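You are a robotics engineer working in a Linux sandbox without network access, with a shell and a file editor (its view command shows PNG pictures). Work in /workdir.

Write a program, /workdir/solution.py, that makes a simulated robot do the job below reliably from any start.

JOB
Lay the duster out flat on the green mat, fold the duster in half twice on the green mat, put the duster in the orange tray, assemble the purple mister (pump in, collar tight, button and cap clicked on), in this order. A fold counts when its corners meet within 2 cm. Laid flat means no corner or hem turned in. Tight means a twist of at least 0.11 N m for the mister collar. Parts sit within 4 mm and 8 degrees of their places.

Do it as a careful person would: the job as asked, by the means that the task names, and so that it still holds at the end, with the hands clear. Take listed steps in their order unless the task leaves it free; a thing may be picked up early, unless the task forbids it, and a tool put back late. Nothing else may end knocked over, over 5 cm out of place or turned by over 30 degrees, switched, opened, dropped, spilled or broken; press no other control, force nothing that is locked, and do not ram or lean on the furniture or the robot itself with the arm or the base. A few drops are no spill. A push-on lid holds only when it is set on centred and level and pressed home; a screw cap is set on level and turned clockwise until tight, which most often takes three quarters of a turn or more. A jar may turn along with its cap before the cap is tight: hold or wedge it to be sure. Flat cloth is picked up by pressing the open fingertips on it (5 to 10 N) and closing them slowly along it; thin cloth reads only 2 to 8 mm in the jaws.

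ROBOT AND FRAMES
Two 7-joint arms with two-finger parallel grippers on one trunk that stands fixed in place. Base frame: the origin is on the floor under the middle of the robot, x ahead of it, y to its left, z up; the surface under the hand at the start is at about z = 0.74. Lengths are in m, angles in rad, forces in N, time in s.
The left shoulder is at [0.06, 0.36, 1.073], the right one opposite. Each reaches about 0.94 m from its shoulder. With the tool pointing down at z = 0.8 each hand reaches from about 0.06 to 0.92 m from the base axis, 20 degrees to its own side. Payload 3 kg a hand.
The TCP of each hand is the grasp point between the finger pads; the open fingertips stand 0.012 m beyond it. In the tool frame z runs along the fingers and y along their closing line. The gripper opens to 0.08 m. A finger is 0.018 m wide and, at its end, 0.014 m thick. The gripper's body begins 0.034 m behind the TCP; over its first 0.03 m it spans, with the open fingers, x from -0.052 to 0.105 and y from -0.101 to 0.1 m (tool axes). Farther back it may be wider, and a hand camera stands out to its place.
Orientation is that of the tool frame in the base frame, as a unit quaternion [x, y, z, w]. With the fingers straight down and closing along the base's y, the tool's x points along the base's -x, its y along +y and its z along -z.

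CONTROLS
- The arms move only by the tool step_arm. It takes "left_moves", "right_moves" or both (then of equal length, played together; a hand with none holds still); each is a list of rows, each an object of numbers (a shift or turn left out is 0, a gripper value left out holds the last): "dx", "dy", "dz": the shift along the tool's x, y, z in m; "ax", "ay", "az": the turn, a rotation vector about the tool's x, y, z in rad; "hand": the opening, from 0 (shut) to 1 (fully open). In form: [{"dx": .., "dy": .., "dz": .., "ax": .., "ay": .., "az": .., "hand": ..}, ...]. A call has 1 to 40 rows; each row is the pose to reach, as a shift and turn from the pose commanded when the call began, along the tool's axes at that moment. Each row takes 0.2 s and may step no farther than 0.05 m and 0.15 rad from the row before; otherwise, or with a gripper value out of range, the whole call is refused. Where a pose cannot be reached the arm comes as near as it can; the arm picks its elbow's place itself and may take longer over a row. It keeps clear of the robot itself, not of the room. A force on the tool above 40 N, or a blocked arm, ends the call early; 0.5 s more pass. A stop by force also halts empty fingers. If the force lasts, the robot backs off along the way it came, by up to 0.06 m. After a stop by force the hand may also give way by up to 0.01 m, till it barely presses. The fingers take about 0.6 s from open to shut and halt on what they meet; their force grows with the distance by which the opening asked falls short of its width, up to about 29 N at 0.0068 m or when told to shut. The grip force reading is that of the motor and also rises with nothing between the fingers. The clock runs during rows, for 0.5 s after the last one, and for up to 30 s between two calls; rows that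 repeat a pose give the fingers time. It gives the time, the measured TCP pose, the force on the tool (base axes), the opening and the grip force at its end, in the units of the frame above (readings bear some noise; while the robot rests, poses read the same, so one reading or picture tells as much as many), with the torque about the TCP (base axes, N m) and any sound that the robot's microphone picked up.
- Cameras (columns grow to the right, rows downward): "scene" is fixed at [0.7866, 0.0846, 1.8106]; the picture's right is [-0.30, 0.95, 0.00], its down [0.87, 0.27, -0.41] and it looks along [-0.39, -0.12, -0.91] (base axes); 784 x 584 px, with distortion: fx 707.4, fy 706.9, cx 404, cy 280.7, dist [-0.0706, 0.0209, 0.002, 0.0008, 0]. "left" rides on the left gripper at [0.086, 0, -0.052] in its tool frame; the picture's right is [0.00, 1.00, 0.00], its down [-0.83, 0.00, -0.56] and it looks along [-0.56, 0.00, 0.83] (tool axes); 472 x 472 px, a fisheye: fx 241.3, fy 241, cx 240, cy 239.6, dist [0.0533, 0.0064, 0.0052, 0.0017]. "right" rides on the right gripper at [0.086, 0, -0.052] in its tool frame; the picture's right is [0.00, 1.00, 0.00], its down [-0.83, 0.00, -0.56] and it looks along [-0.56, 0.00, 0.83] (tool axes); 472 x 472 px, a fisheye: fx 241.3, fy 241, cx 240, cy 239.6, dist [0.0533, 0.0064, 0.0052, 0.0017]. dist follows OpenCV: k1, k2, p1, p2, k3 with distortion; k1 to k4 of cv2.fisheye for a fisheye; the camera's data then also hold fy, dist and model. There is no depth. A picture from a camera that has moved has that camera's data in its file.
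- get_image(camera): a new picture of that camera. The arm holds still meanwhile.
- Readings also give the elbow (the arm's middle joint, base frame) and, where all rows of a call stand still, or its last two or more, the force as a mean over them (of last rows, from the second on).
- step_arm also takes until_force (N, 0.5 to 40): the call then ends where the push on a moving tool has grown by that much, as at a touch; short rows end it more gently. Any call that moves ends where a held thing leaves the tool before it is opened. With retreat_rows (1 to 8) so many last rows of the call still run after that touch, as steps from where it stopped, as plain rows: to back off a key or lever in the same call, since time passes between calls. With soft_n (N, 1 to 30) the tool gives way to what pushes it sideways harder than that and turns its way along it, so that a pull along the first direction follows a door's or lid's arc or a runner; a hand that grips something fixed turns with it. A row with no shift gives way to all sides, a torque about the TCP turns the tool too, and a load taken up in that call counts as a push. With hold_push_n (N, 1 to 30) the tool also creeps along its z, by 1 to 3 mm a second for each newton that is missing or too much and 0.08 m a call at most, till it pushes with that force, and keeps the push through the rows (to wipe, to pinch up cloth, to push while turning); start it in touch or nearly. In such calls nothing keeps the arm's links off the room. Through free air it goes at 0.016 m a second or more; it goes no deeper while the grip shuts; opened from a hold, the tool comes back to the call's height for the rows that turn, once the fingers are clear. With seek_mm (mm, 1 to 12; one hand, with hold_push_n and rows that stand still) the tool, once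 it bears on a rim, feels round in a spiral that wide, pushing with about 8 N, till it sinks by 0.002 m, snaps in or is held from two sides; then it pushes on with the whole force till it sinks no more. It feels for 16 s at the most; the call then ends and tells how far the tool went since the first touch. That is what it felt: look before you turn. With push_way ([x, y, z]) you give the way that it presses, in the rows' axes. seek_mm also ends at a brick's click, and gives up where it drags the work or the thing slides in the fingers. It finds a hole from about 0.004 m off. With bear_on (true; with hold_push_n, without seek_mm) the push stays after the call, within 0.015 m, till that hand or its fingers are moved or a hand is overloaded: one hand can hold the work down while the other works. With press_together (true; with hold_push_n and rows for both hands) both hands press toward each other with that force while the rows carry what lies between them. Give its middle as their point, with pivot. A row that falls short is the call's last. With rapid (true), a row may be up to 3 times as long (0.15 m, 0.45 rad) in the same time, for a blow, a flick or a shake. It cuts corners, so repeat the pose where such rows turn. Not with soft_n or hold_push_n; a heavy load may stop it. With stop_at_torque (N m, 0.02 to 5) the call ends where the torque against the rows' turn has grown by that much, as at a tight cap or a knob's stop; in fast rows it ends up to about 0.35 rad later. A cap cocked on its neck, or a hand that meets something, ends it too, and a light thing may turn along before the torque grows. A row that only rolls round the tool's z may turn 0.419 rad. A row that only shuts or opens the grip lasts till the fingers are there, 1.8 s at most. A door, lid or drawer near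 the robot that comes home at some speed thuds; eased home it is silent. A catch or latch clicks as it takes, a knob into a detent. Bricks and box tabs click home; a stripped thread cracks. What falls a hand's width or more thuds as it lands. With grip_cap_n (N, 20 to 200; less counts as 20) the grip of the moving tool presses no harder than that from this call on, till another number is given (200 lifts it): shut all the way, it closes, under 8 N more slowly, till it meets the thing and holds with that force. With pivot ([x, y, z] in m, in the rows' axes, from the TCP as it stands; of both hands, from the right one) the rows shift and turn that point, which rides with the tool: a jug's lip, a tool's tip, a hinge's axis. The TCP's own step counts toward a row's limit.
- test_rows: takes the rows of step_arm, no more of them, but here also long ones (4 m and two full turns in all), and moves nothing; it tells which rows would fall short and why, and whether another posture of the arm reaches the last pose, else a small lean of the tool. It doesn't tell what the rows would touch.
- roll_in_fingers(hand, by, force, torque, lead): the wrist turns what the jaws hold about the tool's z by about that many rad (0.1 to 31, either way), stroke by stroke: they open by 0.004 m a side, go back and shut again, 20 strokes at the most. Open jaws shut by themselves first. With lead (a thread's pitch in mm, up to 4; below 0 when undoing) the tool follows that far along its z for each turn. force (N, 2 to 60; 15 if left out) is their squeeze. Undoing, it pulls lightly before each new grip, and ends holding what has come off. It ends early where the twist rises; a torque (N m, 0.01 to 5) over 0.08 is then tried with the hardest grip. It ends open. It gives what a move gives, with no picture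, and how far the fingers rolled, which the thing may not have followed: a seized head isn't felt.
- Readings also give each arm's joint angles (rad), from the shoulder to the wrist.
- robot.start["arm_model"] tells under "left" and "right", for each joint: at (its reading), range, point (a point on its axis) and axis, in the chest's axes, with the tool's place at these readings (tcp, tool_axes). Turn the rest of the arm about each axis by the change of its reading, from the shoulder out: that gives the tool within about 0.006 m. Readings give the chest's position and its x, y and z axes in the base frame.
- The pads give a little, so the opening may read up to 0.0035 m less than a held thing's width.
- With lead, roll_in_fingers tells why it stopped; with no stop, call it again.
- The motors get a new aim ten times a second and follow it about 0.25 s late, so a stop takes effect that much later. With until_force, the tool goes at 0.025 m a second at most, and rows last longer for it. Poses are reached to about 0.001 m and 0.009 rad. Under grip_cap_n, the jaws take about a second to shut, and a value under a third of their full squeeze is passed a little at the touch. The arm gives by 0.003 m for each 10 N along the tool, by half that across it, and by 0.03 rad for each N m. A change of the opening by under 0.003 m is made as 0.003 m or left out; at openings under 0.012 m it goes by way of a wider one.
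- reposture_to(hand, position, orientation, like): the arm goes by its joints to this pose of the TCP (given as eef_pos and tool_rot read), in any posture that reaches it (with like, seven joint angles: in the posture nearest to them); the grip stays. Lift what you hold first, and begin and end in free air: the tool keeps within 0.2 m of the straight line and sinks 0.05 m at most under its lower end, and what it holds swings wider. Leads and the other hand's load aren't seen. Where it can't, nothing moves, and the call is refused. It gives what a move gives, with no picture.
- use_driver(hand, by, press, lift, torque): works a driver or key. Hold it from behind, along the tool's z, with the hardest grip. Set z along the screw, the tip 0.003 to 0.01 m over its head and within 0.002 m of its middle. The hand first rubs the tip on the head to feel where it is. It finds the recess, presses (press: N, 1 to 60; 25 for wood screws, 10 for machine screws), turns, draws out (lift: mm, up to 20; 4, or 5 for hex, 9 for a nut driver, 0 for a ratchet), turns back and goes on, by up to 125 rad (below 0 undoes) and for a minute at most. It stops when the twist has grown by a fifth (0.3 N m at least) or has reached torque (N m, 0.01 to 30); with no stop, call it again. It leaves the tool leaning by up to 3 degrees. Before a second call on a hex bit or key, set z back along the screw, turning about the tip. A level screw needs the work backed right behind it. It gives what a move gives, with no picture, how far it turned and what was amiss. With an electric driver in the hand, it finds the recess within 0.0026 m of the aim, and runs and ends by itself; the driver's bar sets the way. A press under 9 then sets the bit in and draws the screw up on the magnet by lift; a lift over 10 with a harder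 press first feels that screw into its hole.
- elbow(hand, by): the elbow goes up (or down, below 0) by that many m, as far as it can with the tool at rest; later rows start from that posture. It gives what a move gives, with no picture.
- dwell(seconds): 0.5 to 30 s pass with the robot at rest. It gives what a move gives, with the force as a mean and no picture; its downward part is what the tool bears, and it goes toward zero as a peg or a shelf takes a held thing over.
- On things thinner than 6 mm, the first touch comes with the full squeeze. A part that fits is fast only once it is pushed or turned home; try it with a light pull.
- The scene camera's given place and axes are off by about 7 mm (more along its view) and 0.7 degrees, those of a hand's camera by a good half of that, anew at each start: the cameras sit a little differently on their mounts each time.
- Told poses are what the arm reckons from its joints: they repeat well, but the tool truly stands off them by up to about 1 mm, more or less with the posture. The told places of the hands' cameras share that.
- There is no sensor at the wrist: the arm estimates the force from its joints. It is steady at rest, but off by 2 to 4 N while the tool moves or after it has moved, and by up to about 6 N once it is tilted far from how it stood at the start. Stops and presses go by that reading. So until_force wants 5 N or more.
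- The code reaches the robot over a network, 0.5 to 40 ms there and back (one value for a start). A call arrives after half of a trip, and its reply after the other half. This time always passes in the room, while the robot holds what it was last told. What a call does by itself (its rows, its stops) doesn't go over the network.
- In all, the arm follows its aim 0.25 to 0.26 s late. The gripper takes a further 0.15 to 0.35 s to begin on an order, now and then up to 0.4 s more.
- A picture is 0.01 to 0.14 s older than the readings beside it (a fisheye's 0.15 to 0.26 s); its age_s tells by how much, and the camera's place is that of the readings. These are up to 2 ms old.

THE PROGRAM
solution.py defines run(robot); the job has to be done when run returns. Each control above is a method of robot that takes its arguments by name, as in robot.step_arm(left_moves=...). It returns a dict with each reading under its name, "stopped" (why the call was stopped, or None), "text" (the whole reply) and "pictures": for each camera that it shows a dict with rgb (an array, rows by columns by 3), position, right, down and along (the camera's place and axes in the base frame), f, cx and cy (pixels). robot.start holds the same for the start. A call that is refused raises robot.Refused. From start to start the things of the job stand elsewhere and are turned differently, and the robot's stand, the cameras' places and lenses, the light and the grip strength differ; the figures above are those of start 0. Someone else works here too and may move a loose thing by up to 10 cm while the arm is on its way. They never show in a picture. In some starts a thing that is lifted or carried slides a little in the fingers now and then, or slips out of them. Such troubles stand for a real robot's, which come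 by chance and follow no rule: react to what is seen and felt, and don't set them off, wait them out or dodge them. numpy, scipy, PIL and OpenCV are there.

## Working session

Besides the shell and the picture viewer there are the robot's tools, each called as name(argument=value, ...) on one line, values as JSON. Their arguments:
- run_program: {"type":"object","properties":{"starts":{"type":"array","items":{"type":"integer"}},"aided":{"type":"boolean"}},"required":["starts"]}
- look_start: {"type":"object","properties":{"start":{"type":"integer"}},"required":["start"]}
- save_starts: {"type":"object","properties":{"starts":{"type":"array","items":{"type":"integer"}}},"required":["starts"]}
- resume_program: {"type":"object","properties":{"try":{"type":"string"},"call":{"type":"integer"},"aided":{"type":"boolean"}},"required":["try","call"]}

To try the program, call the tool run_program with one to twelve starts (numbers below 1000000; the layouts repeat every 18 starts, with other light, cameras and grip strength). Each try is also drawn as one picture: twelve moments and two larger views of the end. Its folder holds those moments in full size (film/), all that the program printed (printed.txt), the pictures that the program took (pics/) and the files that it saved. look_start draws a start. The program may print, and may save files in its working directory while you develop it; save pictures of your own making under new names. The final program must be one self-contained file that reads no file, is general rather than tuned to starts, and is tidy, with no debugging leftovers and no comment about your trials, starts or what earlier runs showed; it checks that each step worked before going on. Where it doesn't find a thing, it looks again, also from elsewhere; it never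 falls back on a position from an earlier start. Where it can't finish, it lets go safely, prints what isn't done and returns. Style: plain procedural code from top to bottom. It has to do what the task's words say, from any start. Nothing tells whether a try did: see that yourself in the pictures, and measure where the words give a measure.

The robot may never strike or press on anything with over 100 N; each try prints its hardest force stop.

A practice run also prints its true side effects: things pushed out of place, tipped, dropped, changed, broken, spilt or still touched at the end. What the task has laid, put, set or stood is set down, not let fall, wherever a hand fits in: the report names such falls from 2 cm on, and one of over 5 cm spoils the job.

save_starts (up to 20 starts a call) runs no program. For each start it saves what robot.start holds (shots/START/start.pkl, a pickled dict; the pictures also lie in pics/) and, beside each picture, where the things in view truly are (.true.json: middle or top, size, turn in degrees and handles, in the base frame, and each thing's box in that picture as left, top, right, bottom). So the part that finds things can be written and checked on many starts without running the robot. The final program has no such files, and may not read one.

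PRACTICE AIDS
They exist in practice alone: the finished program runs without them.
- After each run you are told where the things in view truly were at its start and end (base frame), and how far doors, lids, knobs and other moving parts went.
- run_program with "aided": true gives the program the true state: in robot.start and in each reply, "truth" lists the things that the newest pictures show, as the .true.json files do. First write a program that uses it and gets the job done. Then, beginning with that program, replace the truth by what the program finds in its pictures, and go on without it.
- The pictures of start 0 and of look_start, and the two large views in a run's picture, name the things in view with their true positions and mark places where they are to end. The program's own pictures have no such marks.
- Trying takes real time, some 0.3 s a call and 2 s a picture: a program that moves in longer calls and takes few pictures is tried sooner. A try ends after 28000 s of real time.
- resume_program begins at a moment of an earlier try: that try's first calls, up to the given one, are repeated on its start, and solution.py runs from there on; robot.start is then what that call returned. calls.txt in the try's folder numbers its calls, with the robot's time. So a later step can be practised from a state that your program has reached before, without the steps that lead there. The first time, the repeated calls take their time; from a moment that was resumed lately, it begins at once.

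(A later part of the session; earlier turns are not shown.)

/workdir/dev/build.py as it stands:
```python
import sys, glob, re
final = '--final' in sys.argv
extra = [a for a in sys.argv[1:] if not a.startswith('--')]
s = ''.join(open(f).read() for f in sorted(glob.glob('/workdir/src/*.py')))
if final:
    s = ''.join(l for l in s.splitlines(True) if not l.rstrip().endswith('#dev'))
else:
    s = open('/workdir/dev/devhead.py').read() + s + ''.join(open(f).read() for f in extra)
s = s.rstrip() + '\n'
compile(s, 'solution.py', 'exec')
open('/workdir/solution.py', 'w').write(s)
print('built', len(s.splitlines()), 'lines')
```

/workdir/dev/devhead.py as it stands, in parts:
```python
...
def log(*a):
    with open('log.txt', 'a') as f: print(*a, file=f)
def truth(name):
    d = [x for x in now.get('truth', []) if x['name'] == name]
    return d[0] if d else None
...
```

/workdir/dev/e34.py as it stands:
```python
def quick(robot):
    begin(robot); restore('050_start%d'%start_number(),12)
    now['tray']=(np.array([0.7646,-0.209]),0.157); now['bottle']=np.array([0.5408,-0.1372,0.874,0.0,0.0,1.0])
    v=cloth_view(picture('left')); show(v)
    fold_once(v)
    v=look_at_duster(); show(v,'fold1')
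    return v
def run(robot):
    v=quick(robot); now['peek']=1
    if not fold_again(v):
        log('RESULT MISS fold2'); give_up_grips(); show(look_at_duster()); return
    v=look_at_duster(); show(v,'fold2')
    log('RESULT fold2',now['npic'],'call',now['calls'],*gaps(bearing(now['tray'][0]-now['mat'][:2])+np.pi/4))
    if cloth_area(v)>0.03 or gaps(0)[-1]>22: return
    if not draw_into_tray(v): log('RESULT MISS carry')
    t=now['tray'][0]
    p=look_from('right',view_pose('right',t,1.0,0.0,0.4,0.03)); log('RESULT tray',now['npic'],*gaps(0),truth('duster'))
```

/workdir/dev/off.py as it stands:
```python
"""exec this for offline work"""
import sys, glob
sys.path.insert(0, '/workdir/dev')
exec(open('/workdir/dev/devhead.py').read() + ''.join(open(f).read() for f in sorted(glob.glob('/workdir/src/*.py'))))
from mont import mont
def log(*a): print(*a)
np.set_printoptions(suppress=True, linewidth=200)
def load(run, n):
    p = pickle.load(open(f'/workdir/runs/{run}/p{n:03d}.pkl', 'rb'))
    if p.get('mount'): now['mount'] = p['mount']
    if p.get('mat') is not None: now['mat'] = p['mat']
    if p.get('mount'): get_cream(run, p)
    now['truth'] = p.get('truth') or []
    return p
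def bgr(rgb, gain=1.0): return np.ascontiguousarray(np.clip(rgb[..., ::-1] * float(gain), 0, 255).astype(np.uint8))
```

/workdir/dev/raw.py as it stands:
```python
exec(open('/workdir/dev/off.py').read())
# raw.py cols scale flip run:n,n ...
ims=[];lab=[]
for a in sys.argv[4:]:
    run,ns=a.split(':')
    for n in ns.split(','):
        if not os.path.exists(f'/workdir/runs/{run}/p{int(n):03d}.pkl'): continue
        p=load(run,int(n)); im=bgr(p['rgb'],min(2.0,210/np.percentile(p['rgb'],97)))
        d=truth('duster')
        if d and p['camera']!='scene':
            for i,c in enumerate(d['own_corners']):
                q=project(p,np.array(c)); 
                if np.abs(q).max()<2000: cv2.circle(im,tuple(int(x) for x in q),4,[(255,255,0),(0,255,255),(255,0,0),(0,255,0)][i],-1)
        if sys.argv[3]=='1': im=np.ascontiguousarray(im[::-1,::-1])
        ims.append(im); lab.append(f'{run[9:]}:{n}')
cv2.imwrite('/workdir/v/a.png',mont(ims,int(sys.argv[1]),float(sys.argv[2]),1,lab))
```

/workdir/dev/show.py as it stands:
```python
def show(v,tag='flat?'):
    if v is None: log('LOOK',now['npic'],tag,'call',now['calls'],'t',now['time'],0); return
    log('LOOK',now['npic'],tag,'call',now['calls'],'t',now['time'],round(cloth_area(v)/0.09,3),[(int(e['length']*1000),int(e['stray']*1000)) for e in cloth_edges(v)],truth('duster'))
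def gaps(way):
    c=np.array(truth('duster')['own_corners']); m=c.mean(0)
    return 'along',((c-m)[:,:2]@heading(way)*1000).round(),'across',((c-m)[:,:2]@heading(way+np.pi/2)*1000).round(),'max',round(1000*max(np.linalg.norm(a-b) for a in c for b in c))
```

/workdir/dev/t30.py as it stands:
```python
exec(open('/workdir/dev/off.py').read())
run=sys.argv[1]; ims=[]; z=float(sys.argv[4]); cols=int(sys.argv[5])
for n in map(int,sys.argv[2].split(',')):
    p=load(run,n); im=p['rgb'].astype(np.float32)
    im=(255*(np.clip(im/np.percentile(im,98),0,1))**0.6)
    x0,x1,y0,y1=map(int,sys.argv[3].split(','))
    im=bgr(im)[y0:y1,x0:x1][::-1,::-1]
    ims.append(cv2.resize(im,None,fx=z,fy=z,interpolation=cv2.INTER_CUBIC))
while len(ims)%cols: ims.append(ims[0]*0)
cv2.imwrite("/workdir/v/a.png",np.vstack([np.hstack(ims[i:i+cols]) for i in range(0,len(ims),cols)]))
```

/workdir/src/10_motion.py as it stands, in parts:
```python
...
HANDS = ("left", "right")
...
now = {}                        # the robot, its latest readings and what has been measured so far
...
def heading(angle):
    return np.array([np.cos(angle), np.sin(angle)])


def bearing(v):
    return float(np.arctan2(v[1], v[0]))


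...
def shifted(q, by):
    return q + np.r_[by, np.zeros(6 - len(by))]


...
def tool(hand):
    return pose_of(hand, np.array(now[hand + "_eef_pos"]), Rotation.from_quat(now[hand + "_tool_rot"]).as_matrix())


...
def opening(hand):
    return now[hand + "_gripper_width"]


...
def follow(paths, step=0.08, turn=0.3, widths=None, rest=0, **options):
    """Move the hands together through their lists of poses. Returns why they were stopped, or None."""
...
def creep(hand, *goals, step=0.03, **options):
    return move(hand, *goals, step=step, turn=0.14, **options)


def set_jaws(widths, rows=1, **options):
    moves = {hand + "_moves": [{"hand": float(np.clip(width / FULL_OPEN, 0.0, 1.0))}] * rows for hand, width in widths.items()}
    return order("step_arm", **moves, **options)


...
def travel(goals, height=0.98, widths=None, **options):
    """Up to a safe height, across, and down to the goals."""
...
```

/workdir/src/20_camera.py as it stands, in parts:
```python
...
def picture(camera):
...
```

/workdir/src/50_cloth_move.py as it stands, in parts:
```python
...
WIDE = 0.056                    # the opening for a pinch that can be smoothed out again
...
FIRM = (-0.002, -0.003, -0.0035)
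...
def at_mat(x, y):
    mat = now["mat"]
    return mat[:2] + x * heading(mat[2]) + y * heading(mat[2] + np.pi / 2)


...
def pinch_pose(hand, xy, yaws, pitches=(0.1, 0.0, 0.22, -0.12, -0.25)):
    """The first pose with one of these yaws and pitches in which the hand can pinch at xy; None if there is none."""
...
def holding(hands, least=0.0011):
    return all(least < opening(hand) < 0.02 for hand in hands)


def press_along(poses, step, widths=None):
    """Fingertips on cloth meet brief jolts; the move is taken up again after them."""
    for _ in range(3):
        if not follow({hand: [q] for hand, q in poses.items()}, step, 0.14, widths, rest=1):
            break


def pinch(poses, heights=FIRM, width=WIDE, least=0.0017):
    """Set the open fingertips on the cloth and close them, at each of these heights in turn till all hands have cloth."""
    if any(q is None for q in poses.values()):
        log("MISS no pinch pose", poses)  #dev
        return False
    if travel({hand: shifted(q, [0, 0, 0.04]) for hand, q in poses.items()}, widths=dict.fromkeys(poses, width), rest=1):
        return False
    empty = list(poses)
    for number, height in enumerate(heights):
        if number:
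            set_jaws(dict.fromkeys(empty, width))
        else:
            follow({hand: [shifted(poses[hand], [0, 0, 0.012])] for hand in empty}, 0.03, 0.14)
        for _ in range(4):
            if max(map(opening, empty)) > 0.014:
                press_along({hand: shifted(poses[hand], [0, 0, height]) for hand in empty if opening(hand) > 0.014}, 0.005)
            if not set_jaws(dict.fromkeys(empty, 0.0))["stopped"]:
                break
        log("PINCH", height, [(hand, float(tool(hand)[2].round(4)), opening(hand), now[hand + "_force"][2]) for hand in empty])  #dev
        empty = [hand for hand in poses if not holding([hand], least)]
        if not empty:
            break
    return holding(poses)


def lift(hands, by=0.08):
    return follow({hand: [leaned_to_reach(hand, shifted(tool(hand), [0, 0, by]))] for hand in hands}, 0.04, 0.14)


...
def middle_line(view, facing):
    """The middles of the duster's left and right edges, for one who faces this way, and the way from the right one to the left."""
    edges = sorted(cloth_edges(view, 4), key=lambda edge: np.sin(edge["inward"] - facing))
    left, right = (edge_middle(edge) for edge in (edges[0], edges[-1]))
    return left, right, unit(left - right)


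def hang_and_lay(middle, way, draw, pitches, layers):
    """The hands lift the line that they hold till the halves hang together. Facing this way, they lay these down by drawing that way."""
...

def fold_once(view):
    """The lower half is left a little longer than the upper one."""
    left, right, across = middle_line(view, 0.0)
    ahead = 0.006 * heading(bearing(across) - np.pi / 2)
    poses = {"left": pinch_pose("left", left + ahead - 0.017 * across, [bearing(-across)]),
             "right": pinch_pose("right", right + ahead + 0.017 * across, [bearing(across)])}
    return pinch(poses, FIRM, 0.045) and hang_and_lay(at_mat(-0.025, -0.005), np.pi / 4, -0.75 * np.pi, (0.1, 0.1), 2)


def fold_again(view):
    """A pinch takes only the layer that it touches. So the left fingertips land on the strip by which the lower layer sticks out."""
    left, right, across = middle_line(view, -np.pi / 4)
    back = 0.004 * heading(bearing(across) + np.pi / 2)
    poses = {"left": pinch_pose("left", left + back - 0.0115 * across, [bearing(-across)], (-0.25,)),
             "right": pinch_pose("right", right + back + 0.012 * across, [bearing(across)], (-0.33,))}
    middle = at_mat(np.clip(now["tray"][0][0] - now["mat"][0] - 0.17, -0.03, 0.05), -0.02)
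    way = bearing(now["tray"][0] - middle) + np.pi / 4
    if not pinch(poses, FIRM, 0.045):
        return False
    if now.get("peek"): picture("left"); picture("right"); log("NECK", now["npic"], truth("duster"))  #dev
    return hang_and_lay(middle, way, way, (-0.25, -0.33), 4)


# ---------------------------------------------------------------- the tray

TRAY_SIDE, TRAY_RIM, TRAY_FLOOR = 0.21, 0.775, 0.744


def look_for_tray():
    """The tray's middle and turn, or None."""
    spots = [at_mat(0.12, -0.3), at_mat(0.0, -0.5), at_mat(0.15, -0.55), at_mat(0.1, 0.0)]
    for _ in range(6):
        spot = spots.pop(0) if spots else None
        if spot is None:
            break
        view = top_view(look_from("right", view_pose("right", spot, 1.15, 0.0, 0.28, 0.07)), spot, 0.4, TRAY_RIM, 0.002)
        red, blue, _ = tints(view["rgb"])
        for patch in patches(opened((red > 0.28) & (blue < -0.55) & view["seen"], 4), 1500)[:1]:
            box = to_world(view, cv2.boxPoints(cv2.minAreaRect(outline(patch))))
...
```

View /workdir/v/a.png

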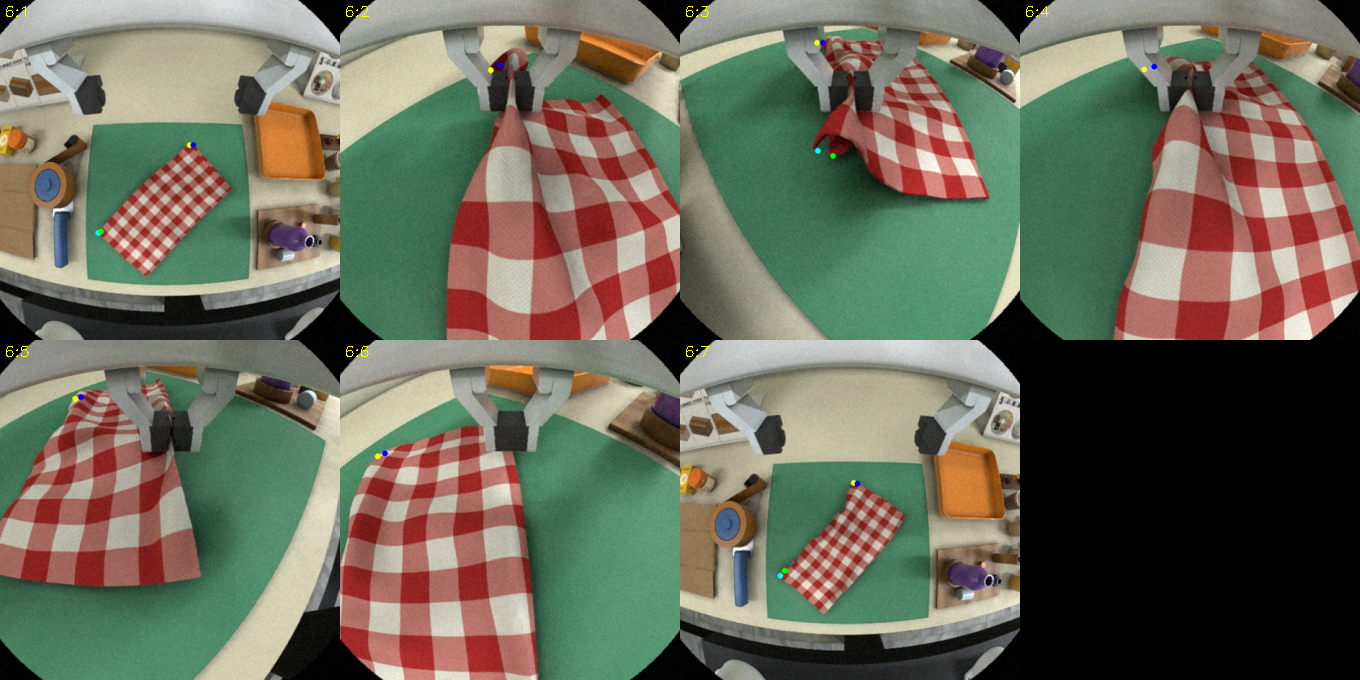

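```bash
cd /workdir; cp src/50_cloth_move.py dev/old50d.py; python3 - <<'E'
import re
s=open('src/50_cloth_move.py').read()
a=s.index('def fold_once(view):'); b=s.index('# ---------------------------------------------------------------- the tray')
new='''def fold_once(view):
    left, right, across = middle_line(view, 0.0)
    poses = {"left": pinch_pose("left", left - 0.017 * across, [bearing(-across)]),
             "right": pinch_pose("right", right + 0.017 * across, [bearing(across)])}
    return pinch(poses, FIRM, 0.045) and hang_and_lay(at_mat(-0.025, -0.005), np.pi / 4, -0.75 * np.pi, (0.1, 0.1), 2)


def fold_again(view):
    """A pinch takes only the layer that it touches. So the right hand slides the upper layer back from the open edge,
    and the left one pinches the strip of the lower layer that this lays bare."""
    left, right, across = middle_line(view, -np.pi / 4)
    back = 0.004 * heading(bearing(across) + np.pi / 2)
    strip = pinch_pose("left", left + back - 0.014 * across, [bearing(-across)], (-0.25,))
    fold = pinch_pose("right", right + back + 0.012 * across, [bearing(across)], (-0.33,))
    middle = at_mat(np.clip(now["tray"][0][0] - now["mat"][0] - 0.17, -0.03, 0.05), -0.02)
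    way = bearing(now["tray"][0] - middle) + np.pi / 4
    if strip is None or fold is None:
        return False
    slide = [shifted(fold, np.r_[by * across, up]) for by, up in ((0.03, 0.04), (0.03, 0.012), (0.03, 0.001), (0.011, 0.001), (0.024, 0.001), (0.024, 0.02))]
    if travel({"left": shifted(strip, np.r_[0.04 * across, 0.04]), "right": slide[0]}, widths={"left": 0.045, "right": 0.06}, rest=1):
        return False
    creep("right", slide[1])
    press_along({"right": slide[2]}, 0.005)
    if now.get("peek"): picture("left"); log("PRESSED", now["npic"], now["right_force"], truth("duster"))  #dev
    press_along({"right": slide[3]}, 0.005)
    if now.get("peek"): picture("left"); log("SLID", now["npic"], now["right_force"], truth("duster")); picture("right")  #dev
    if not pinch({"left": strip}, FIRM, 0.045):
        return False
    if now.get("peek"): picture("left")  #dev
    press_along({"right": slide[4]}, 0.005)
    creep("right", slide[5])
    if not pinch({"right": fold}, FIRM, 0.045):
        return False
    if now.get("peek"): picture("left"); picture("right"); log("NECK", now["npic"], truth("duster"))  #dev
    return hang_and_lay(middle, way, way, (-0.25, -0.33), 4)


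'''
open('src/50_cloth_move.py','w').write(s[:a]+new+s[b:])
E
cat dev/show.py dev/mh.py dev/e34.py > dev/x.py; python3 dev/build.py dev/x.py
```

```text
built 1864 lines
```

resume_program(try="050_start9", call=153, aided=true)

```text
start 9: the program ran to its end; ended at 313 s after 56 calls; force stops 0; side effects: none; picture: runs/060_start9/film.png
truly, at the start (base frame, m): duster middle [0.632, 0.084, 0.76], its own corners [[0.596, 0.028, 0.744], [0.551, 0.072, 0.774], [0.686, 0.109, 0.744], [0.741, 0.04, 0.744]], 24% lying open; green mat top [0.625, 0.118, 0.743], turned 90.0 degrees; duster tray top [0.766, -0.209, 0.744], turned -81.0 degrees; mister pump middle [0.559, -0.285, 0.817], turned -90.0 degrees; mister collar middle [0.422, -0.099, 0.752], turned 136.0 degrees; spray button middle [0.459, -0.221, 0.756], turned 178.0 degrees; mister cap middle [0.508, -0.305, 0.762], turned -110.0 degrees; salt pot middle [0.555, -0.375, 0.767], turned 90.0 degrees; turmeric pot middle [0.475, -0.375, 0.767], turned 90.0 degrees; coriander pot middle [0.635, -0.375, 0.767], turned 90.0 degrees; pepper pot middle [0.555, -0.457, 0.767], turned 90.0 degrees; cardamom pot middle [0.475, -0.457, 0.767], turned 90.0 degrees; mister bottle middle [0.54, -0.138, 0.81], turned -90.0 degrees; chilli pot middle [0.635, -0.457, 0.767], turned 90.0 degrees; mister board middle [0.525, -0.2, 0.786], turned -90.0 degrees; cumin pot middle [0.715, -0.375, 0.767], turned 90.0 degrees
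truly, at the end (base frame, m): duster middle [0.674, 0.106, 0.77], its own corners [[0.66, 0.186, 0.756], [0.736, 0.097, 0.744], [0.626, 0.118, 0.744], [0.626, 0.118, 0.75]], 18% lying open; green mat top [0.625, 0.118, 0.743], turned 90.0 degrees; duster tray top [0.766, -0.209, 0.744], turned -81.0 degrees; mister pump middle [0.559, -0.285, 0.817], turned -90.0 degrees; mister collar middle [0.422, -0.099, 0.752], turned 136.0 degrees; spray button middle [0.459, -0.221, 0.756], turned 178.0 degrees; mister cap middle [0.508, -0.305, 0.762], turned -110.0 degrees; mister bottle middle [0.54, -0.138, 0.81], turned -90.0 degrees; blue tape gun middle [0.618, 0.384, 0.769], turned 0.0 degrees; mister board middle [0.525, -0.2, 0.786], turned -90.0 degrees; orange tray middle [0.766, -0.209, 0.757], turned -81.0 degrees
truly, parts that move: brown carton right wall turns from 90 (shut) to 0 (open) degrees: 2 at the start, 2 to 2 on the way, 2 at the end; brown carton right top flap turns from 90 (shut) to 0 (open) degrees: -0 at the start, -0 to -0 on the way, -0 at the end; brown carton right bottom flap turns from 90 (shut) to 0 (open) degrees: -0 at the start, -0 to -0 on the way, -0 at the end; brown carton back wall turns from 90 (shut) to 0 (open) degrees: 178 at the start, 178 to 178 on the way, 178 at the end; brown carton back bottom flap turns from 90 (shut) to 0 (open) degrees: 0 at the start, 0 to 0 on the way, 0 at the end; brown carton back top flap turns from 90 (shut) to 0 (open) degrees: 0 at the start, 0 to 0 on the way, 0 at the end
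```

```bash
cd /workdir; python3 - <<'E'
import re
for l in open('runs/060_start9/log.txt'):
    if l.startswith('#') and 'image' not in l and '|' not in l: continue
    m=re.search(r"'own_corners': (\[\[.*?\]\])",l)
    print(l.split("{'name'")[0].strip()[:170], m.group(1) if m else '')
E
python3 dev/raw.py 4 0.72 1 060_start9:2,3,4,5,6,7,8,9,10,11
```

```text
#1 image left -> p001 
LOOK 1 flat? call 1 t 230.2 0.975 [(305, 4), (303, 2), (295, 8), (296, 17)] [[0.758, -0.018, 0.744], [0.462, -0.014, 0.744], [0.466, 0.276, 0.744], [0.756, 0.279, 0.749]]
PINCH -0.002 [('left', 0.7571, 0.0051, 7.2), ('right', 0.7574, 0.0024, 3.9)] 
#9 t=247.6 (6s)  n4 {'until_force': 5} L [0.6116, 0.2675, 0.9134] [-1.59, 0.1, -0.0] F[0.3, -2.6, -0.2] w0.0024 J[0.2, 0.3, 0.0, 2.2, -0.2, 0.7, -1.3] R [0.6059, -0.0059, 
TAUT 0.2622 0.2735 [0.3, -2.6, -0.2] [0.2, 2.9, -1.8] 0.0024 0.0024 
READY None 0.0022 0.0024 [[0.791, 0.094, 0.746], [0.789, 0.095, 0.748], [0.57, 0.293, 0.746], [0.581, 0.299, 0.744]]
LAID None 0.0024 0.0024 [-0.8, -1.0, 5.8] [0.0, 0.4, -0.8] [[0.762, 0.067, 0.75], [0.758, 0.066, 0.748], [0.545, 0.274, 0.744], [0.552, 0.275, 0.748]]
#22 image left -> p002 
LOOK 2 fold1 call 22 t 268.2 0.522 [(154, 1), (307, 3), (151, 4), (304, 3)] [[0.762, 0.067, 0.75], [0.758, 0.066, 0.748], [0.545, 0.274, 0.744], [0.552, 0.275, 0.748]]
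#28 image left -> p003 
PRESSED 3 [-0.5, 0.8, -0.1] [[0.762, 0.067, 0.75], [0.758, 0.066, 0.748], [0.545, 0.274, 0.744], [0.552, 0.275, 0.748]]
#30 image left -> p004 
SLID 4 [0.6, 0.4, -0.9] [[0.755, 0.064, 0.749], [0.757, 0.066, 0.748], [0.545, 0.274, 0.744], [0.551, 0.269, 0.748]]
#31 image right -> p005 
PINCH -0.002 [('left', 0.7585, 0.0026, 6.7)] 
#38 image left -> p006 
#41 t=293.9 (3s)  n3  R [0.574, 0.0938, 0.7979] [0.79, 0.23, -0.23] F[-1.1, 0.2, -0.2] w0.06 J[0.7, 0.7, 0.0, 1.9, 0.0, 0.2, -0.1] | right hand out of reach, approached a 
RESULT MISS fold2 
#44 t=296.8 (3s)  n2  R [0.5739, 0.0939, 0.798] [0.79, 0.23, -0.23] F[-1.0, 0.1, -0.3] w0.04 J[0.7, 0.7, 0.0, 1.9, 0.0, 0.2, -0.1] | right hand out of reach, approached a 
#47 t=300.0 (2s)  n4  R [0.5745, 0.0945, 0.798] [0.79, 0.23, -0.23] F[-1.3, -0.3, -0.5] w0.04 J[0.7, 0.7, 0.0, 1.9, 0.0, 0.2, -0.1] | right hand out of reach, approached  
#48 t=303.9 (19s)  n21  L [0.6507, 0.1191, 0.9691] [-1.2, -0.01, 0.0] F[-0.1, 0.0, 0.0] w0.0026 J[0.5, 0.4, -0.1, 1.8, 0.0, 0.9, -0.8] | left hand out of reach, approache 
#53 t=309.1 (1s)  n3  R [0.5743, 0.0936, 0.8801] [0.8, 0.23, -0.24] F[-1.0, -0.8, -0.8] w0.04 J[0.7, 0.5, 0.0, 1.9, 0.0, 0.3, -0.1] | right hand out of reach, approached  
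#56 image left -> p007 
LOOK 7 flat? call 56 t 312.8 0.204 [(128, 15), (44, 17), (140, 13), (204, 35)] [[0.66, 0.186, 0.756], [0.736, 0.097, 0.744], [0.626, 0.118, 0.744], [0.626, 0.118, 0.75]]
```

View /workdir/v/a.png

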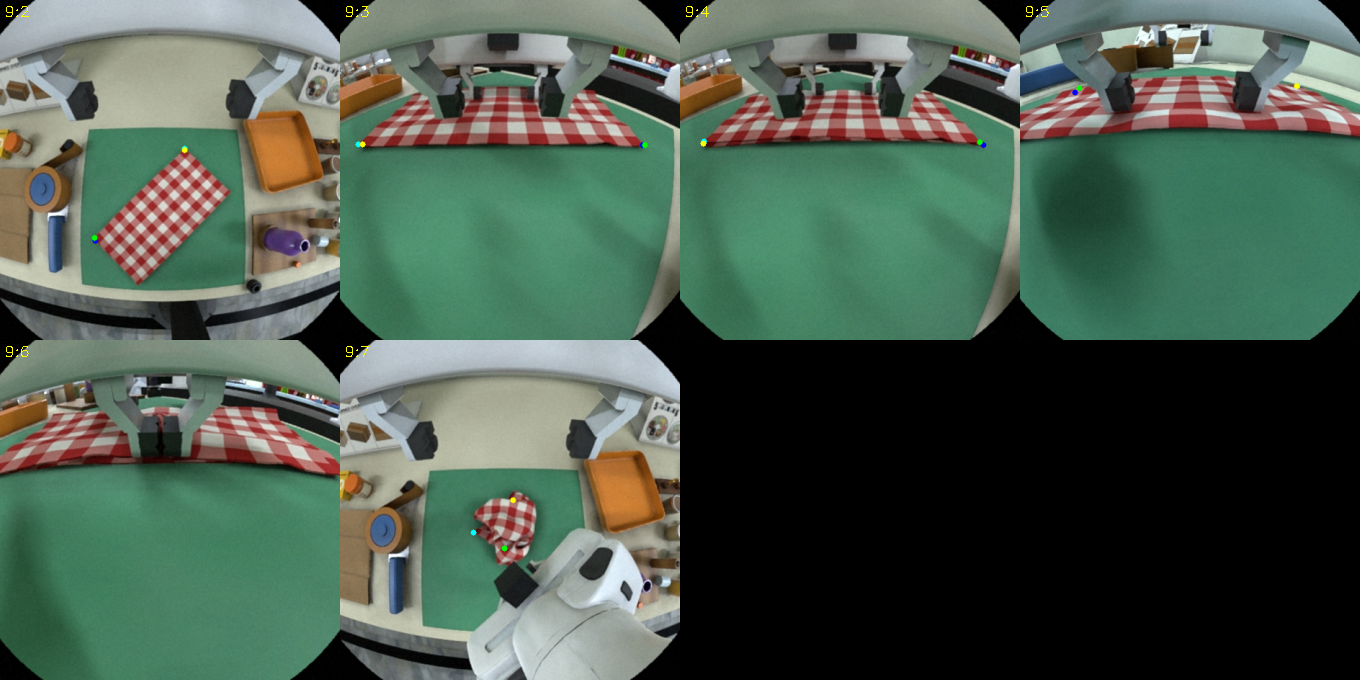

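```bash
cd /workdir; python3 dev/t30.py 060_start9 3,4,6 90,390,250,330 4.4 1; sed -n '28,48p' runs/060_start9/log.txt | cut -c1-330
```

```text
LOOK 2 fold1 call 22 t 268.2 0.522 [(154, 1), (307, 3), (151, 4), (304, 3)] {'name': 'duster', 'centre': [0.606, 0.121, 0.746], 'corners': [[0.449, 0.174, 0.756], [0.658, -0.038, 0.751], [0.762, 0.067, 0.75], [0.552, 0.275, 0.748]], 'top_z': 0.756, 'own_corners': [[0.762, 0.067, 0.75], [0.758, 0.066, 0.748], [0.545, 0.274, 0.744
#23 t=272.6 (5s) reposture_to n0 {'hand': 'left', 'position': [0.6751669726517842, 0.19611418306620654, 0.98], 'like': [0.20388321996816727, 0.4302690264995592, 0.0016808677006936914, 1.6932278729735053, 0.22701645748835894, 1.1657035592188894, -2.2516737711459522], 'orientation': [0.9158592153230916, 0.38165181587815544, -0.115
#24 t=275.1 (4s) reposture_to n0 {'hand': 'right', 'position': [0.5785569960513606, 0.09867647336673432, 0.98], 'like': [0.7213967856294513, 0.39016360879789513, 0.0008989338245978322, 1.886798252576113, 0.04214193103844508, 0.5359337280212723, -0.10000674917369076], 'orientation': [-0.3794287861860726, 0.9105245564934299, 0.063
#25 t=276.4 (2s)  n4  L [0.6758, 0.1971, 0.7985] [-2.35, -0.17, 0.18] F[1.1, 1.1, 0.7] w0.0446 J[0.2, 0.7, 0.0, 1.7, 0.2, 0.8, -2.3] R [0.5775, 0.0982, 0.7983] [0.79, 0.24, -0.23] F[0.0, 0.4, -0.5] w0.06 J[0.7, 0.7, 0.0, 1.9, 0.0, 0.2, -0.1] 
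#26 t=277.3 (1s)  n1  R [0.579, 0.0991, 0.7703] [0.79, 0.23, -0.23] F[-0.7, -0.4, -1.0] w0.06 J[0.7, 0.8, 0.0, 1.8, 0.0, 0.2, -0.1] 
#27 t=278.6 (3s)  n4  R [0.5786, 0.0991, 0.7598] [0.79, 0.23, -0.23] F[-0.5, 0.8, -0.1] w0.06 J[0.7, 0.8, 0.0, 1.8, 0.0, 0.2, -0.1] 
#28 image left -> p003
PRESSED 3 [-0.5, 0.8, -0.1] {'name': 'duster', 'centre': [0.606, 0.121, 0.746], 'corners': [[0.449, 0.174, 0.756], [0.658, -0.038, 0.752], [0.762, 0.067, 0.75], [0.552, 0.275, 0.748]], 'top_z': 0.756, 'own_corners': [[0.762, 0.067, 0.75], [0.758, 0.066, 0.748], [0.545, 0.274, 0.744], [0.552, 0.275, 0.748]], 'lies_open': 0.51}
#29 t=280.2 (6s)  n5  R [0.5651, 0.0849, 0.7597] [0.78, 0.24, -0.23] F[0.6, 0.4, -0.9] w0.06 J[0.7, 0.8, 0.0, 1.9, 0.0, 0.1, -0.1] 
#30 image left -> p004
SLID 4 [0.6, 0.4, -0.9] {'name': 'duster', 'centre': [0.603, 0.118, 0.745], 'corners': [[0.444, 0.169, 0.751], [0.656, -0.04, 0.744], [0.757, 0.066, 0.748], [0.545, 0.274, 0.744]], 'top_z': 0.753, 'own_corners': [[0.755, 0.064, 0.749], [0.757, 0.066, 0.748], [0.545, 0.274, 0.744], [0.551, 0.269, 0.748]], 'lies_open': 0.52}
#31 image right -> p005
#32 t=281.3 (4s)  n3  L [0.6746, 0.196, 0.9796] [-2.35, -0.17, 0.18] F[0.9, 1.0, -0.4] w0.0446 J[0.2, 0.4, 0.0, 1.7, 0.2, 1.2, -2.2] 
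#33 t=282.2 (3s) reposture_to n0 {'hand': 'left', 'position': [0.6470036074931697, 0.16770952036935954, 0.98], 'like': [0.2583773264938763, 0.3671751205471173, 0.0013732357339814208, 1.7922682259289724, 0.24009763957922484, 1.1201681260629515, -2.2121279508975125], 'orientation': [0.9158592153230916, 0.38165181587815544, -0.1150
#34 t=283.5 (4s)  n4  L [0.6462, 0.1664, 0.7978] [-2.35, -0.18, 0.18] F[-0.4, 0.6, 1.0] w0.0446 J[0.2, 0.7, 0.0, 1.8, 0.3, 0.8, -2.3] 
#35 t=284.3 (2s)  n1  L [0.6473, 0.167, 0.7701] [-2.36, -0.18, 0.18] F[-0.4, 1.0, 0.6] w0.0446 J[0.2, 0.7, 0.1, 1.8, 0.3, 0.7, -2.3] 
#36 t=285.6 (5s)  n4  L [0.6479, 0.1681, 0.7586] [-2.35, -0.18, 0.17] F[-1.0, 0.6, 6.2] w0.0446 J[0.2, 0.8, 0.1, 1.8, 0.3, 0.7, -2.3] 
#37 t=291.1 (19s)  n1  L [0.6484, 0.1682, 0.7585] [-2.35, -0.17, 0.17] F[-0.5, 0.8, 6.7] w0.0026 J[0.2, 0.8, 0.1, 1.8, 0.3, 0.7, -2.3] 
PINCH -0.002 [('left', 0.7585, 0.0026, 6.7)]
#38 image left -> p006
#39 t=292.4 (6s)  n4  R [0.5741, 0.0945, 0.7601] [0.79, 0.23, -0.24] F[0.0, -0.5, -0.5] w0.06 J[0.7, 0.8, 0.0, 1.8, 0.0, 0.2, -0.1] 
```

View /workdir/v/a.png

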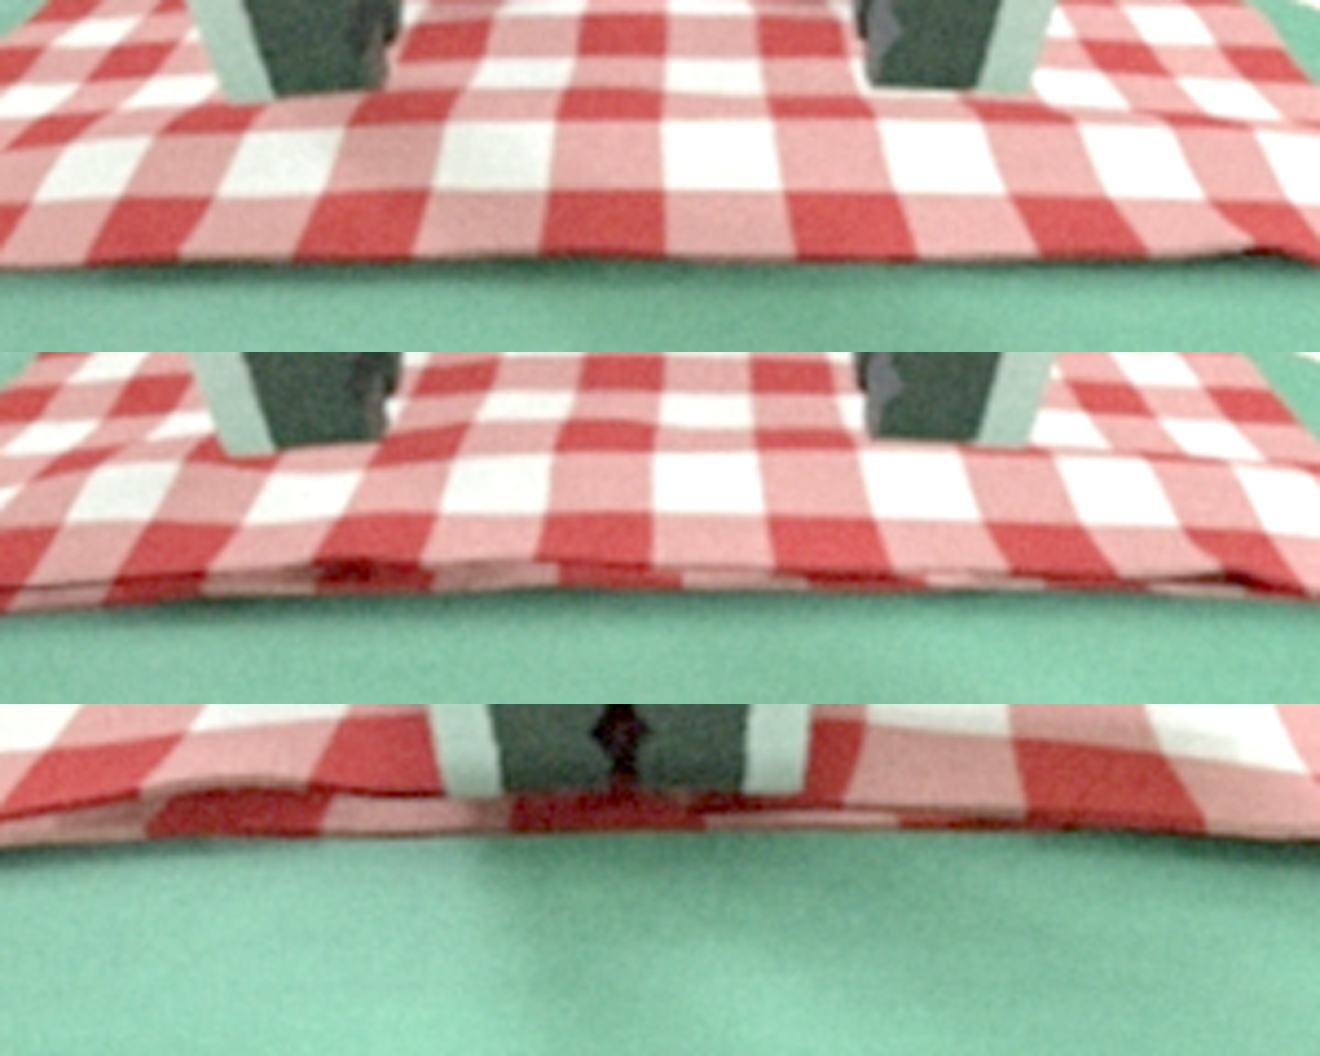

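```bash
cd /workdir; python3 - <<'E'
s=open('src/50_cloth_move.py').read()
a=s.index('def pinch(poses'); b=s.index('def lift(hands')
new='''def close_on(poses, heights, width, least=0.0017):
    """Press the open fingertips on the cloth and close them, at each of these heights in turn till all hands have cloth."""
    empty = list(poses)
    for number, height in enumerate(heights):
        if number:
            set_jaws(dict.fromkeys(empty, width))
        for _ in range(4):
            if max(map(opening, empty)) > 0.014:
                press_along({hand: shifted(poses[hand], [0, 0, height]) for hand in empty if opening(hand) > 0.014}, 0.005)
            if not set_jaws(dict.fromkeys(empty, 0.0))["stopped"]:
                break
        log("PINCH", height, [(hand, float(tool(hand)[2].round(4)), opening(hand), now[hand + "_force"][2]) for hand in empty])  #dev
        empty = [hand for hand in poses if not holding([hand], least)]
        if not empty:
            break
    return holding(poses)


def pinch(poses, heights=FIRM, width=WIDE):
    if any(q is None for q in poses.values()):
        log("MISS no pinch pose", poses)  #dev
        return False
    if travel({hand: shifted(q, [0, 0, 0.04]) for hand, q in poses.items()}, widths=dict.fromkeys(poses, width), rest=1):
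        return False
    follow({hand: [shifted(q, [0, 0, 0.012])] for hand, q in poses.items()}, 0.03, 0.14)
    return close_on(poses, heights, width)


'''
s=s[:a]+new+s[b:]
a=s.index('def fold_again(view):'); b=s.index('# ---------------------------------------------------------------- the tray')
new='''def fold_again(view):
    """A pinch takes only the layer that it touches. So the left fingertips push the upper layer back from the open edge,
    and rock over onto the strip of the lower one that this lays bare."""
    left, right, across = middle_line(view, -np.pi / 4)
    back = 0.004 * heading(bearing(across) + np.pi / 2)
    pushing = [pinch_pose("left", left + back - inside * across, [bearing(-across)], (pitch,))
               for inside, pitch in ((0.003, 0.1), (0.015, 0.1), (0.0135, -0.1), (0.0105, -0.28))]
    fold = pinch_pose("right", right + back + 0.01 * across, [bearing(across)], (-0.33,))
    middle = at_mat(np.clip(now["tray"][0][0] - now["mat"][0] - 0.17, -0.03, 0.05), -0.02)
    way = bearing(now["tray"][0] - middle) + np.pi / 4
    if any(q is None for q in pushing + [fold]):
        return False
    if travel({"left": shifted(pushing[0], [0, 0, 0.04]), "right": shifted(fold, np.r_[-0.04 * across, 0.04])}, widths=dict.fromkeys(HANDS, 0.045), rest=1):
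        return False
    creep("left", shifted(pushing[0], [0, 0, 0.012]))
    for q in pushing:
        press_along({"left": shifted(q, [0, 0, -0.001])}, 0.005)
        if now.get("peek"): picture("left"); log("PUSH", now["npic"], tool("left"), now["left_force"], truth("duster"))  #dev
    creep("right", shifted(fold, [0, 0, 0.02]), shifted(fold, [0, 0, 0.012]))
    if not close_on({"left": pushing[-1], "right": fold}, FIRM, 0.045):
        return False
    if now.get("peek"): picture("left"); picture("right"); log("NECK", now["npic"], truth("duster"))  #dev
    return hang_and_lay(middle, way, way, (-0.28, -0.33), 4)


'''
open('src/50_cloth_move.py','w').write(s[:a]+new+s[b:])
E
cat > dev/st.py <<'E'
import re,sys
for l in open(f'/workdir/runs/{sys.argv[1]}/log.txt'):
    if l.startswith('#') and '|' not in l: continue
    m=re.search(r"'own_corners': (\[\[.*?\]\])",l)
    if l.startswith('#'): l=l[:l.index(')')+1]+l[l.index('|'):]
    print(l.split("{'name'")[0].strip()[:170], m.group(1) if m and len(sys.argv)>2 else '')
E
cat dev/show.py dev/mh.py dev/e34.py > dev/x.py; python3 dev/build.py dev/x.py
```

```text
built 1862 lines
```

resume_program(try="050_start9", call=153, aided=true)

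```text
start 9: the program ran to its end; ended at 309 s after 57 calls; force stops 0; side effects: none; picture: runs/061_start9/film.png
truly, at the start (base frame, m): duster middle [0.632, 0.084, 0.76], its own corners [[0.596, 0.028, 0.744], [0.551, 0.072, 0.774], [0.686, 0.109, 0.744], [0.741, 0.04, 0.744]], 24% lying open; green mat top [0.625, 0.118, 0.743], turned 90.0 degrees; duster tray top [0.766, -0.209, 0.744], turned -81.0 degrees; mister pump middle [0.559, -0.285, 0.817], turned -90.0 degrees; mister collar middle [0.422, -0.099, 0.752], turned 136.0 degrees; spray button middle [0.459, -0.221, 0.756], turned 178.0 degrees; mister cap middle [0.508, -0.305, 0.762], turned -110.0 degrees; salt pot middle [0.555, -0.375, 0.767], turned 90.0 degrees; turmeric pot middle [0.475, -0.375, 0.767], turned 90.0 degrees; coriander pot middle [0.635, -0.375, 0.767], turned 90.0 degrees; pepper pot middle [0.555, -0.457, 0.767], turned 90.0 degrees; cardamom pot middle [0.475, -0.457, 0.767], turned 90.0 degrees; mister bottle middle [0.54, -0.138, 0.81], turned -90.0 degrees; chilli pot middle [0.635, -0.457, 0.767], turned 90.0 degrees; mister board middle [0.525, -0.2, 0.786], turned -90.0 degrees; cumin pot middle [0.715, -0.375, 0.767], turned 90.0 degrees
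truly, at the end (base frame, m): duster middle [0.587, 0.092, 0.748], its own corners [[0.543, 0.177, 0.744], [0.518, 0.167, 0.744], [0.545, 0.185, 0.745], [0.543, 0.18, 0.753]], 27% lying open; green mat top [0.625, 0.118, 0.743], turned 90.0 degrees; duster tray top [0.766, -0.209, 0.744], turned -81.0 degrees; mister pump middle [0.559, -0.285, 0.817], turned -90.0 degrees; mister collar middle [0.422, -0.099, 0.752], turned 136.0 degrees; spray button middle [0.459, -0.221, 0.756], turned 178.0 degrees; mister cap middle [0.508, -0.305, 0.762], turned -110.0 degrees; turmeric pot middle [0.475, -0.375, 0.767], turned 90.0 degrees; mister bottle middle [0.54, -0.138, 0.81], turned -90.0 degrees; salt pot middle [0.555, -0.375, 0.767], turned 90.0 degrees; cardamom pot middle [0.475, -0.457, 0.767], turned 90.0 degrees; mister board middle [0.525, -0.2, 0.786], turned -90.0 degrees; pepper pot middle [0.555, -0.457, 0.767], turned 90.0 degrees; coriander pot middle [0.635, -0.375, 0.767], turned 90.0 degrees; blue tape gun middle [0.618, 0.384, 0.769], turned 0.0 degrees; chilli pot middle [0.635, -0.457, 0.767], turned 90.0 degrees
truly, parts that move: brown carton right wall turns from 90 (shut) to 0 (open) degrees: 2 at the start, 2 to 2 on the way, 2 at the end; brown carton right top flap turns from 90 (shut) to 0 (open) degrees: -0 at the start, -0 to -0 on the way, -0 at the end; brown carton right bottom flap turns from 90 (shut) to 0 (open) degrees: -0 at the start, -0 to -0 on the way, -0 at the end; brown carton back wall turns from 90 (shut) to 0 (open) degrees: 178 at the start, 178 to 178 on the way, 178 at the end; brown carton back bottom flap turns from 90 (shut) to 0 (open) degrees: 0 at the start, 0 to 0 on the way, 0 at the end; brown carton back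 top flap turns from 90 (shut) to 0 (open) degrees: 0 at the start, 0 to 0 on the way, 0 at the end
```

```bash
cd /workdir; python3 dev/st.py 061_start9 c; python3 dev/raw.py 4 0.72 1 061_start9:2,3,4,5,6,7,8,9,10,11,12,13; cp v/a.png v/b.png; python3 dev/t30.py 061_start9 3,4,6,7 90,390,250,330 3.4 1
```

```text
LOOK 1 flat? call 1 t 230.2 0.975 [(305, 4), (303, 2), (295, 8), (296, 17)] [[0.758, -0.018, 0.744], [0.462, -0.014, 0.744], [0.466, 0.276, 0.744], [0.756, 0.279, 0.749]]
PINCH -0.002 [('left', 0.7572, 0.0026, 5.4), ('right', 0.7574, 0.0026, 2.0)] 
#9 t=244.2 (8s)| stopped in row 5 (left hand): the force on the tool changed by as much as was asked; the commanded pose now lies on the row's line, as far along as the t 
TAUT 0.261 0.2732 [0.7, -3.0, 0.5] [0.0, 2.4, -1.1] 0.0024 0.0026 
READY None 0.0024 0.0026 [[0.793, 0.097, 0.746], [0.792, 0.096, 0.748], [0.576, 0.297, 0.745], [0.583, 0.303, 0.745]]
LAID None 0.0026 0.0024 [1.9, -0.3, 0.5] [-1.3, 1.3, 0.8] [[0.76, 0.069, 0.749], [0.759, 0.064, 0.748], [0.549, 0.275, 0.744], [0.55, 0.276, 0.749]]
LOOK 2 fold1 call 22 t 265.3 0.521 [(154, 4), (307, 2), (152, 3), (306, 3)] [[0.76, 0.069, 0.748], [0.758, 0.064, 0.748], [0.549, 0.275, 0.744], [0.55, 0.276, 0.749]]
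PUSH 3 [ 0.6541      0.1746      0.7582     -2.36495522  0.0700642  -0.07082211] [-1.0, -0.8, 6.5] [[0.76, 0.069, 0.748], [0.758, 0.064, 0.748], [0.549, 0.275, 0.744], [0.55, 0.276, 0.749]]
PUSH 4 [ 0.6473      0.1681      0.7582     -2.36495522  0.07157552 -0.07452275] [3.7, 3.2, 8.7] [[0.759, 0.07, 0.748], [0.758, 0.064, 0.748], [0.549, 0.275, 0.744], [0.551, 0.275, 0.749]]
PUSH 5 [ 0.6479      0.1682      0.7573     -2.37202977 -0.0690142   0.06916637] [3.5, 3.6, 10.4] [[0.758, 0.071, 0.748], [0.758, 0.064, 0.748], [0.549, 0.275, 0.744], [0.552, 0.274, 0.749]]
PUSH 6 [ 0.6488      0.1694      0.7579     -2.36971044 -0.19658141  0.19075168] [4.3, 4.2, 13.5] [[0.758, 0.071, 0.748], [0.758, 0.064, 0.748], [0.549, 0.275, 0.744], [0.552, 0.274, 0.749]]
PINCH -0.002 [('left', 0.7583, 0.0067, 17.4), ('right', 0.7596, 0.008, 4.3)] 
NECK 8 [[0.748, 0.075, 0.749], [0.749, 0.072, 0.748], [0.565, 0.263, 0.744], [0.564, 0.26, 0.75]]
#41 t=289.4 (9s)| stopped in row 4 (right hand): the force on the tool changed by as much as was asked; the commanded pose now lies on the row's line, as far along as the 
TAUT 0.1245 0.1416 [-0.6, 1.5, 0.4] [-0.4, -0.4, -1.8] 0.0038 0.0026 
HANGS 9 along [  4.  16.  -6. -14.] across [ -1. -14.   9.   6.] max 42 [[0.648, 0.155, 0.76], [0.646, 0.137, 0.747], [0.648, 0.169, 0.765], [0.64, 0.173, 0.768]]
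READY None 0.0038 0.0026 [[0.497, 0.19, 0.745], [0.499, 0.176, 0.746], [0.491, 0.203, 0.751], [0.479, 0.204, 0.755]]
LAID None 0.0038 0.0029 [-0.4, 0.8, 1.4] [-2.6, 0.4, 2.9] [[0.543, 0.177, 0.744], [0.518, 0.167, 0.744], [0.545, 0.185, 0.745], [0.543, 0.18, 0.754]]
LOOK 12 fold2 call 57 t 308.8 0.283 [(155, 4), (154, 3), (225, 107)] [[0.543, 0.177, 0.744], [0.518, 0.167, 0.744], [0.545, 0.185, 0.745], [0.543, 0.18, 0.753]]
RESULT fold2 12 call 57 along [  5. -14.   4.   4.] across [  2. -17.  10.   5.] max 32 
```

View /workdir/v/b.png

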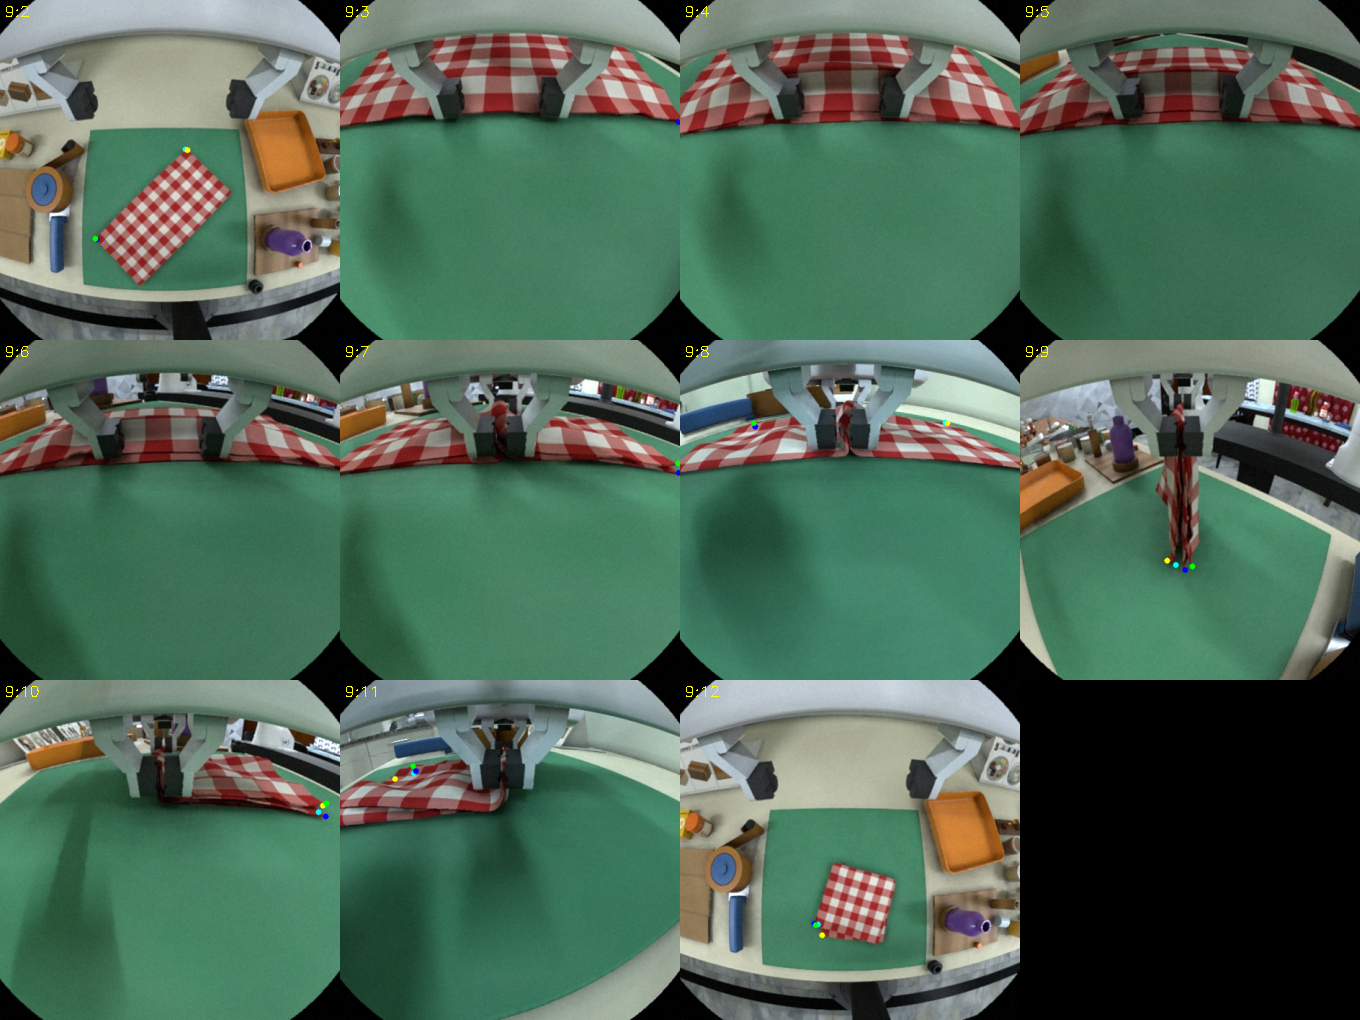

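```bash
cd /workdir; python3 dev/t30.py 061_start9 4,6,7,8,9,10,11,12 150,330,210,390 2.2 3;  python3 dev/t30.py 061_start9 6,7,8,10,11,9 170,310,270,390 3.2 3; cp v/a.png v/b.png; python3 dev/t30.py 061_start9 9,12 150,340,90,300 3.5 2; python3 -c "
import cv2,numpy as np
a=cv2.imread('/workdir/v/a.png');b=cv2.imread('/workdir/v/b.png');w=min(a.shape[1],b.shape[1]);cv2.imwrite('/workdir/v/a.png',np.vstack([b[:,:w],a[:,:w]]))"
```

```text
(no output)
```

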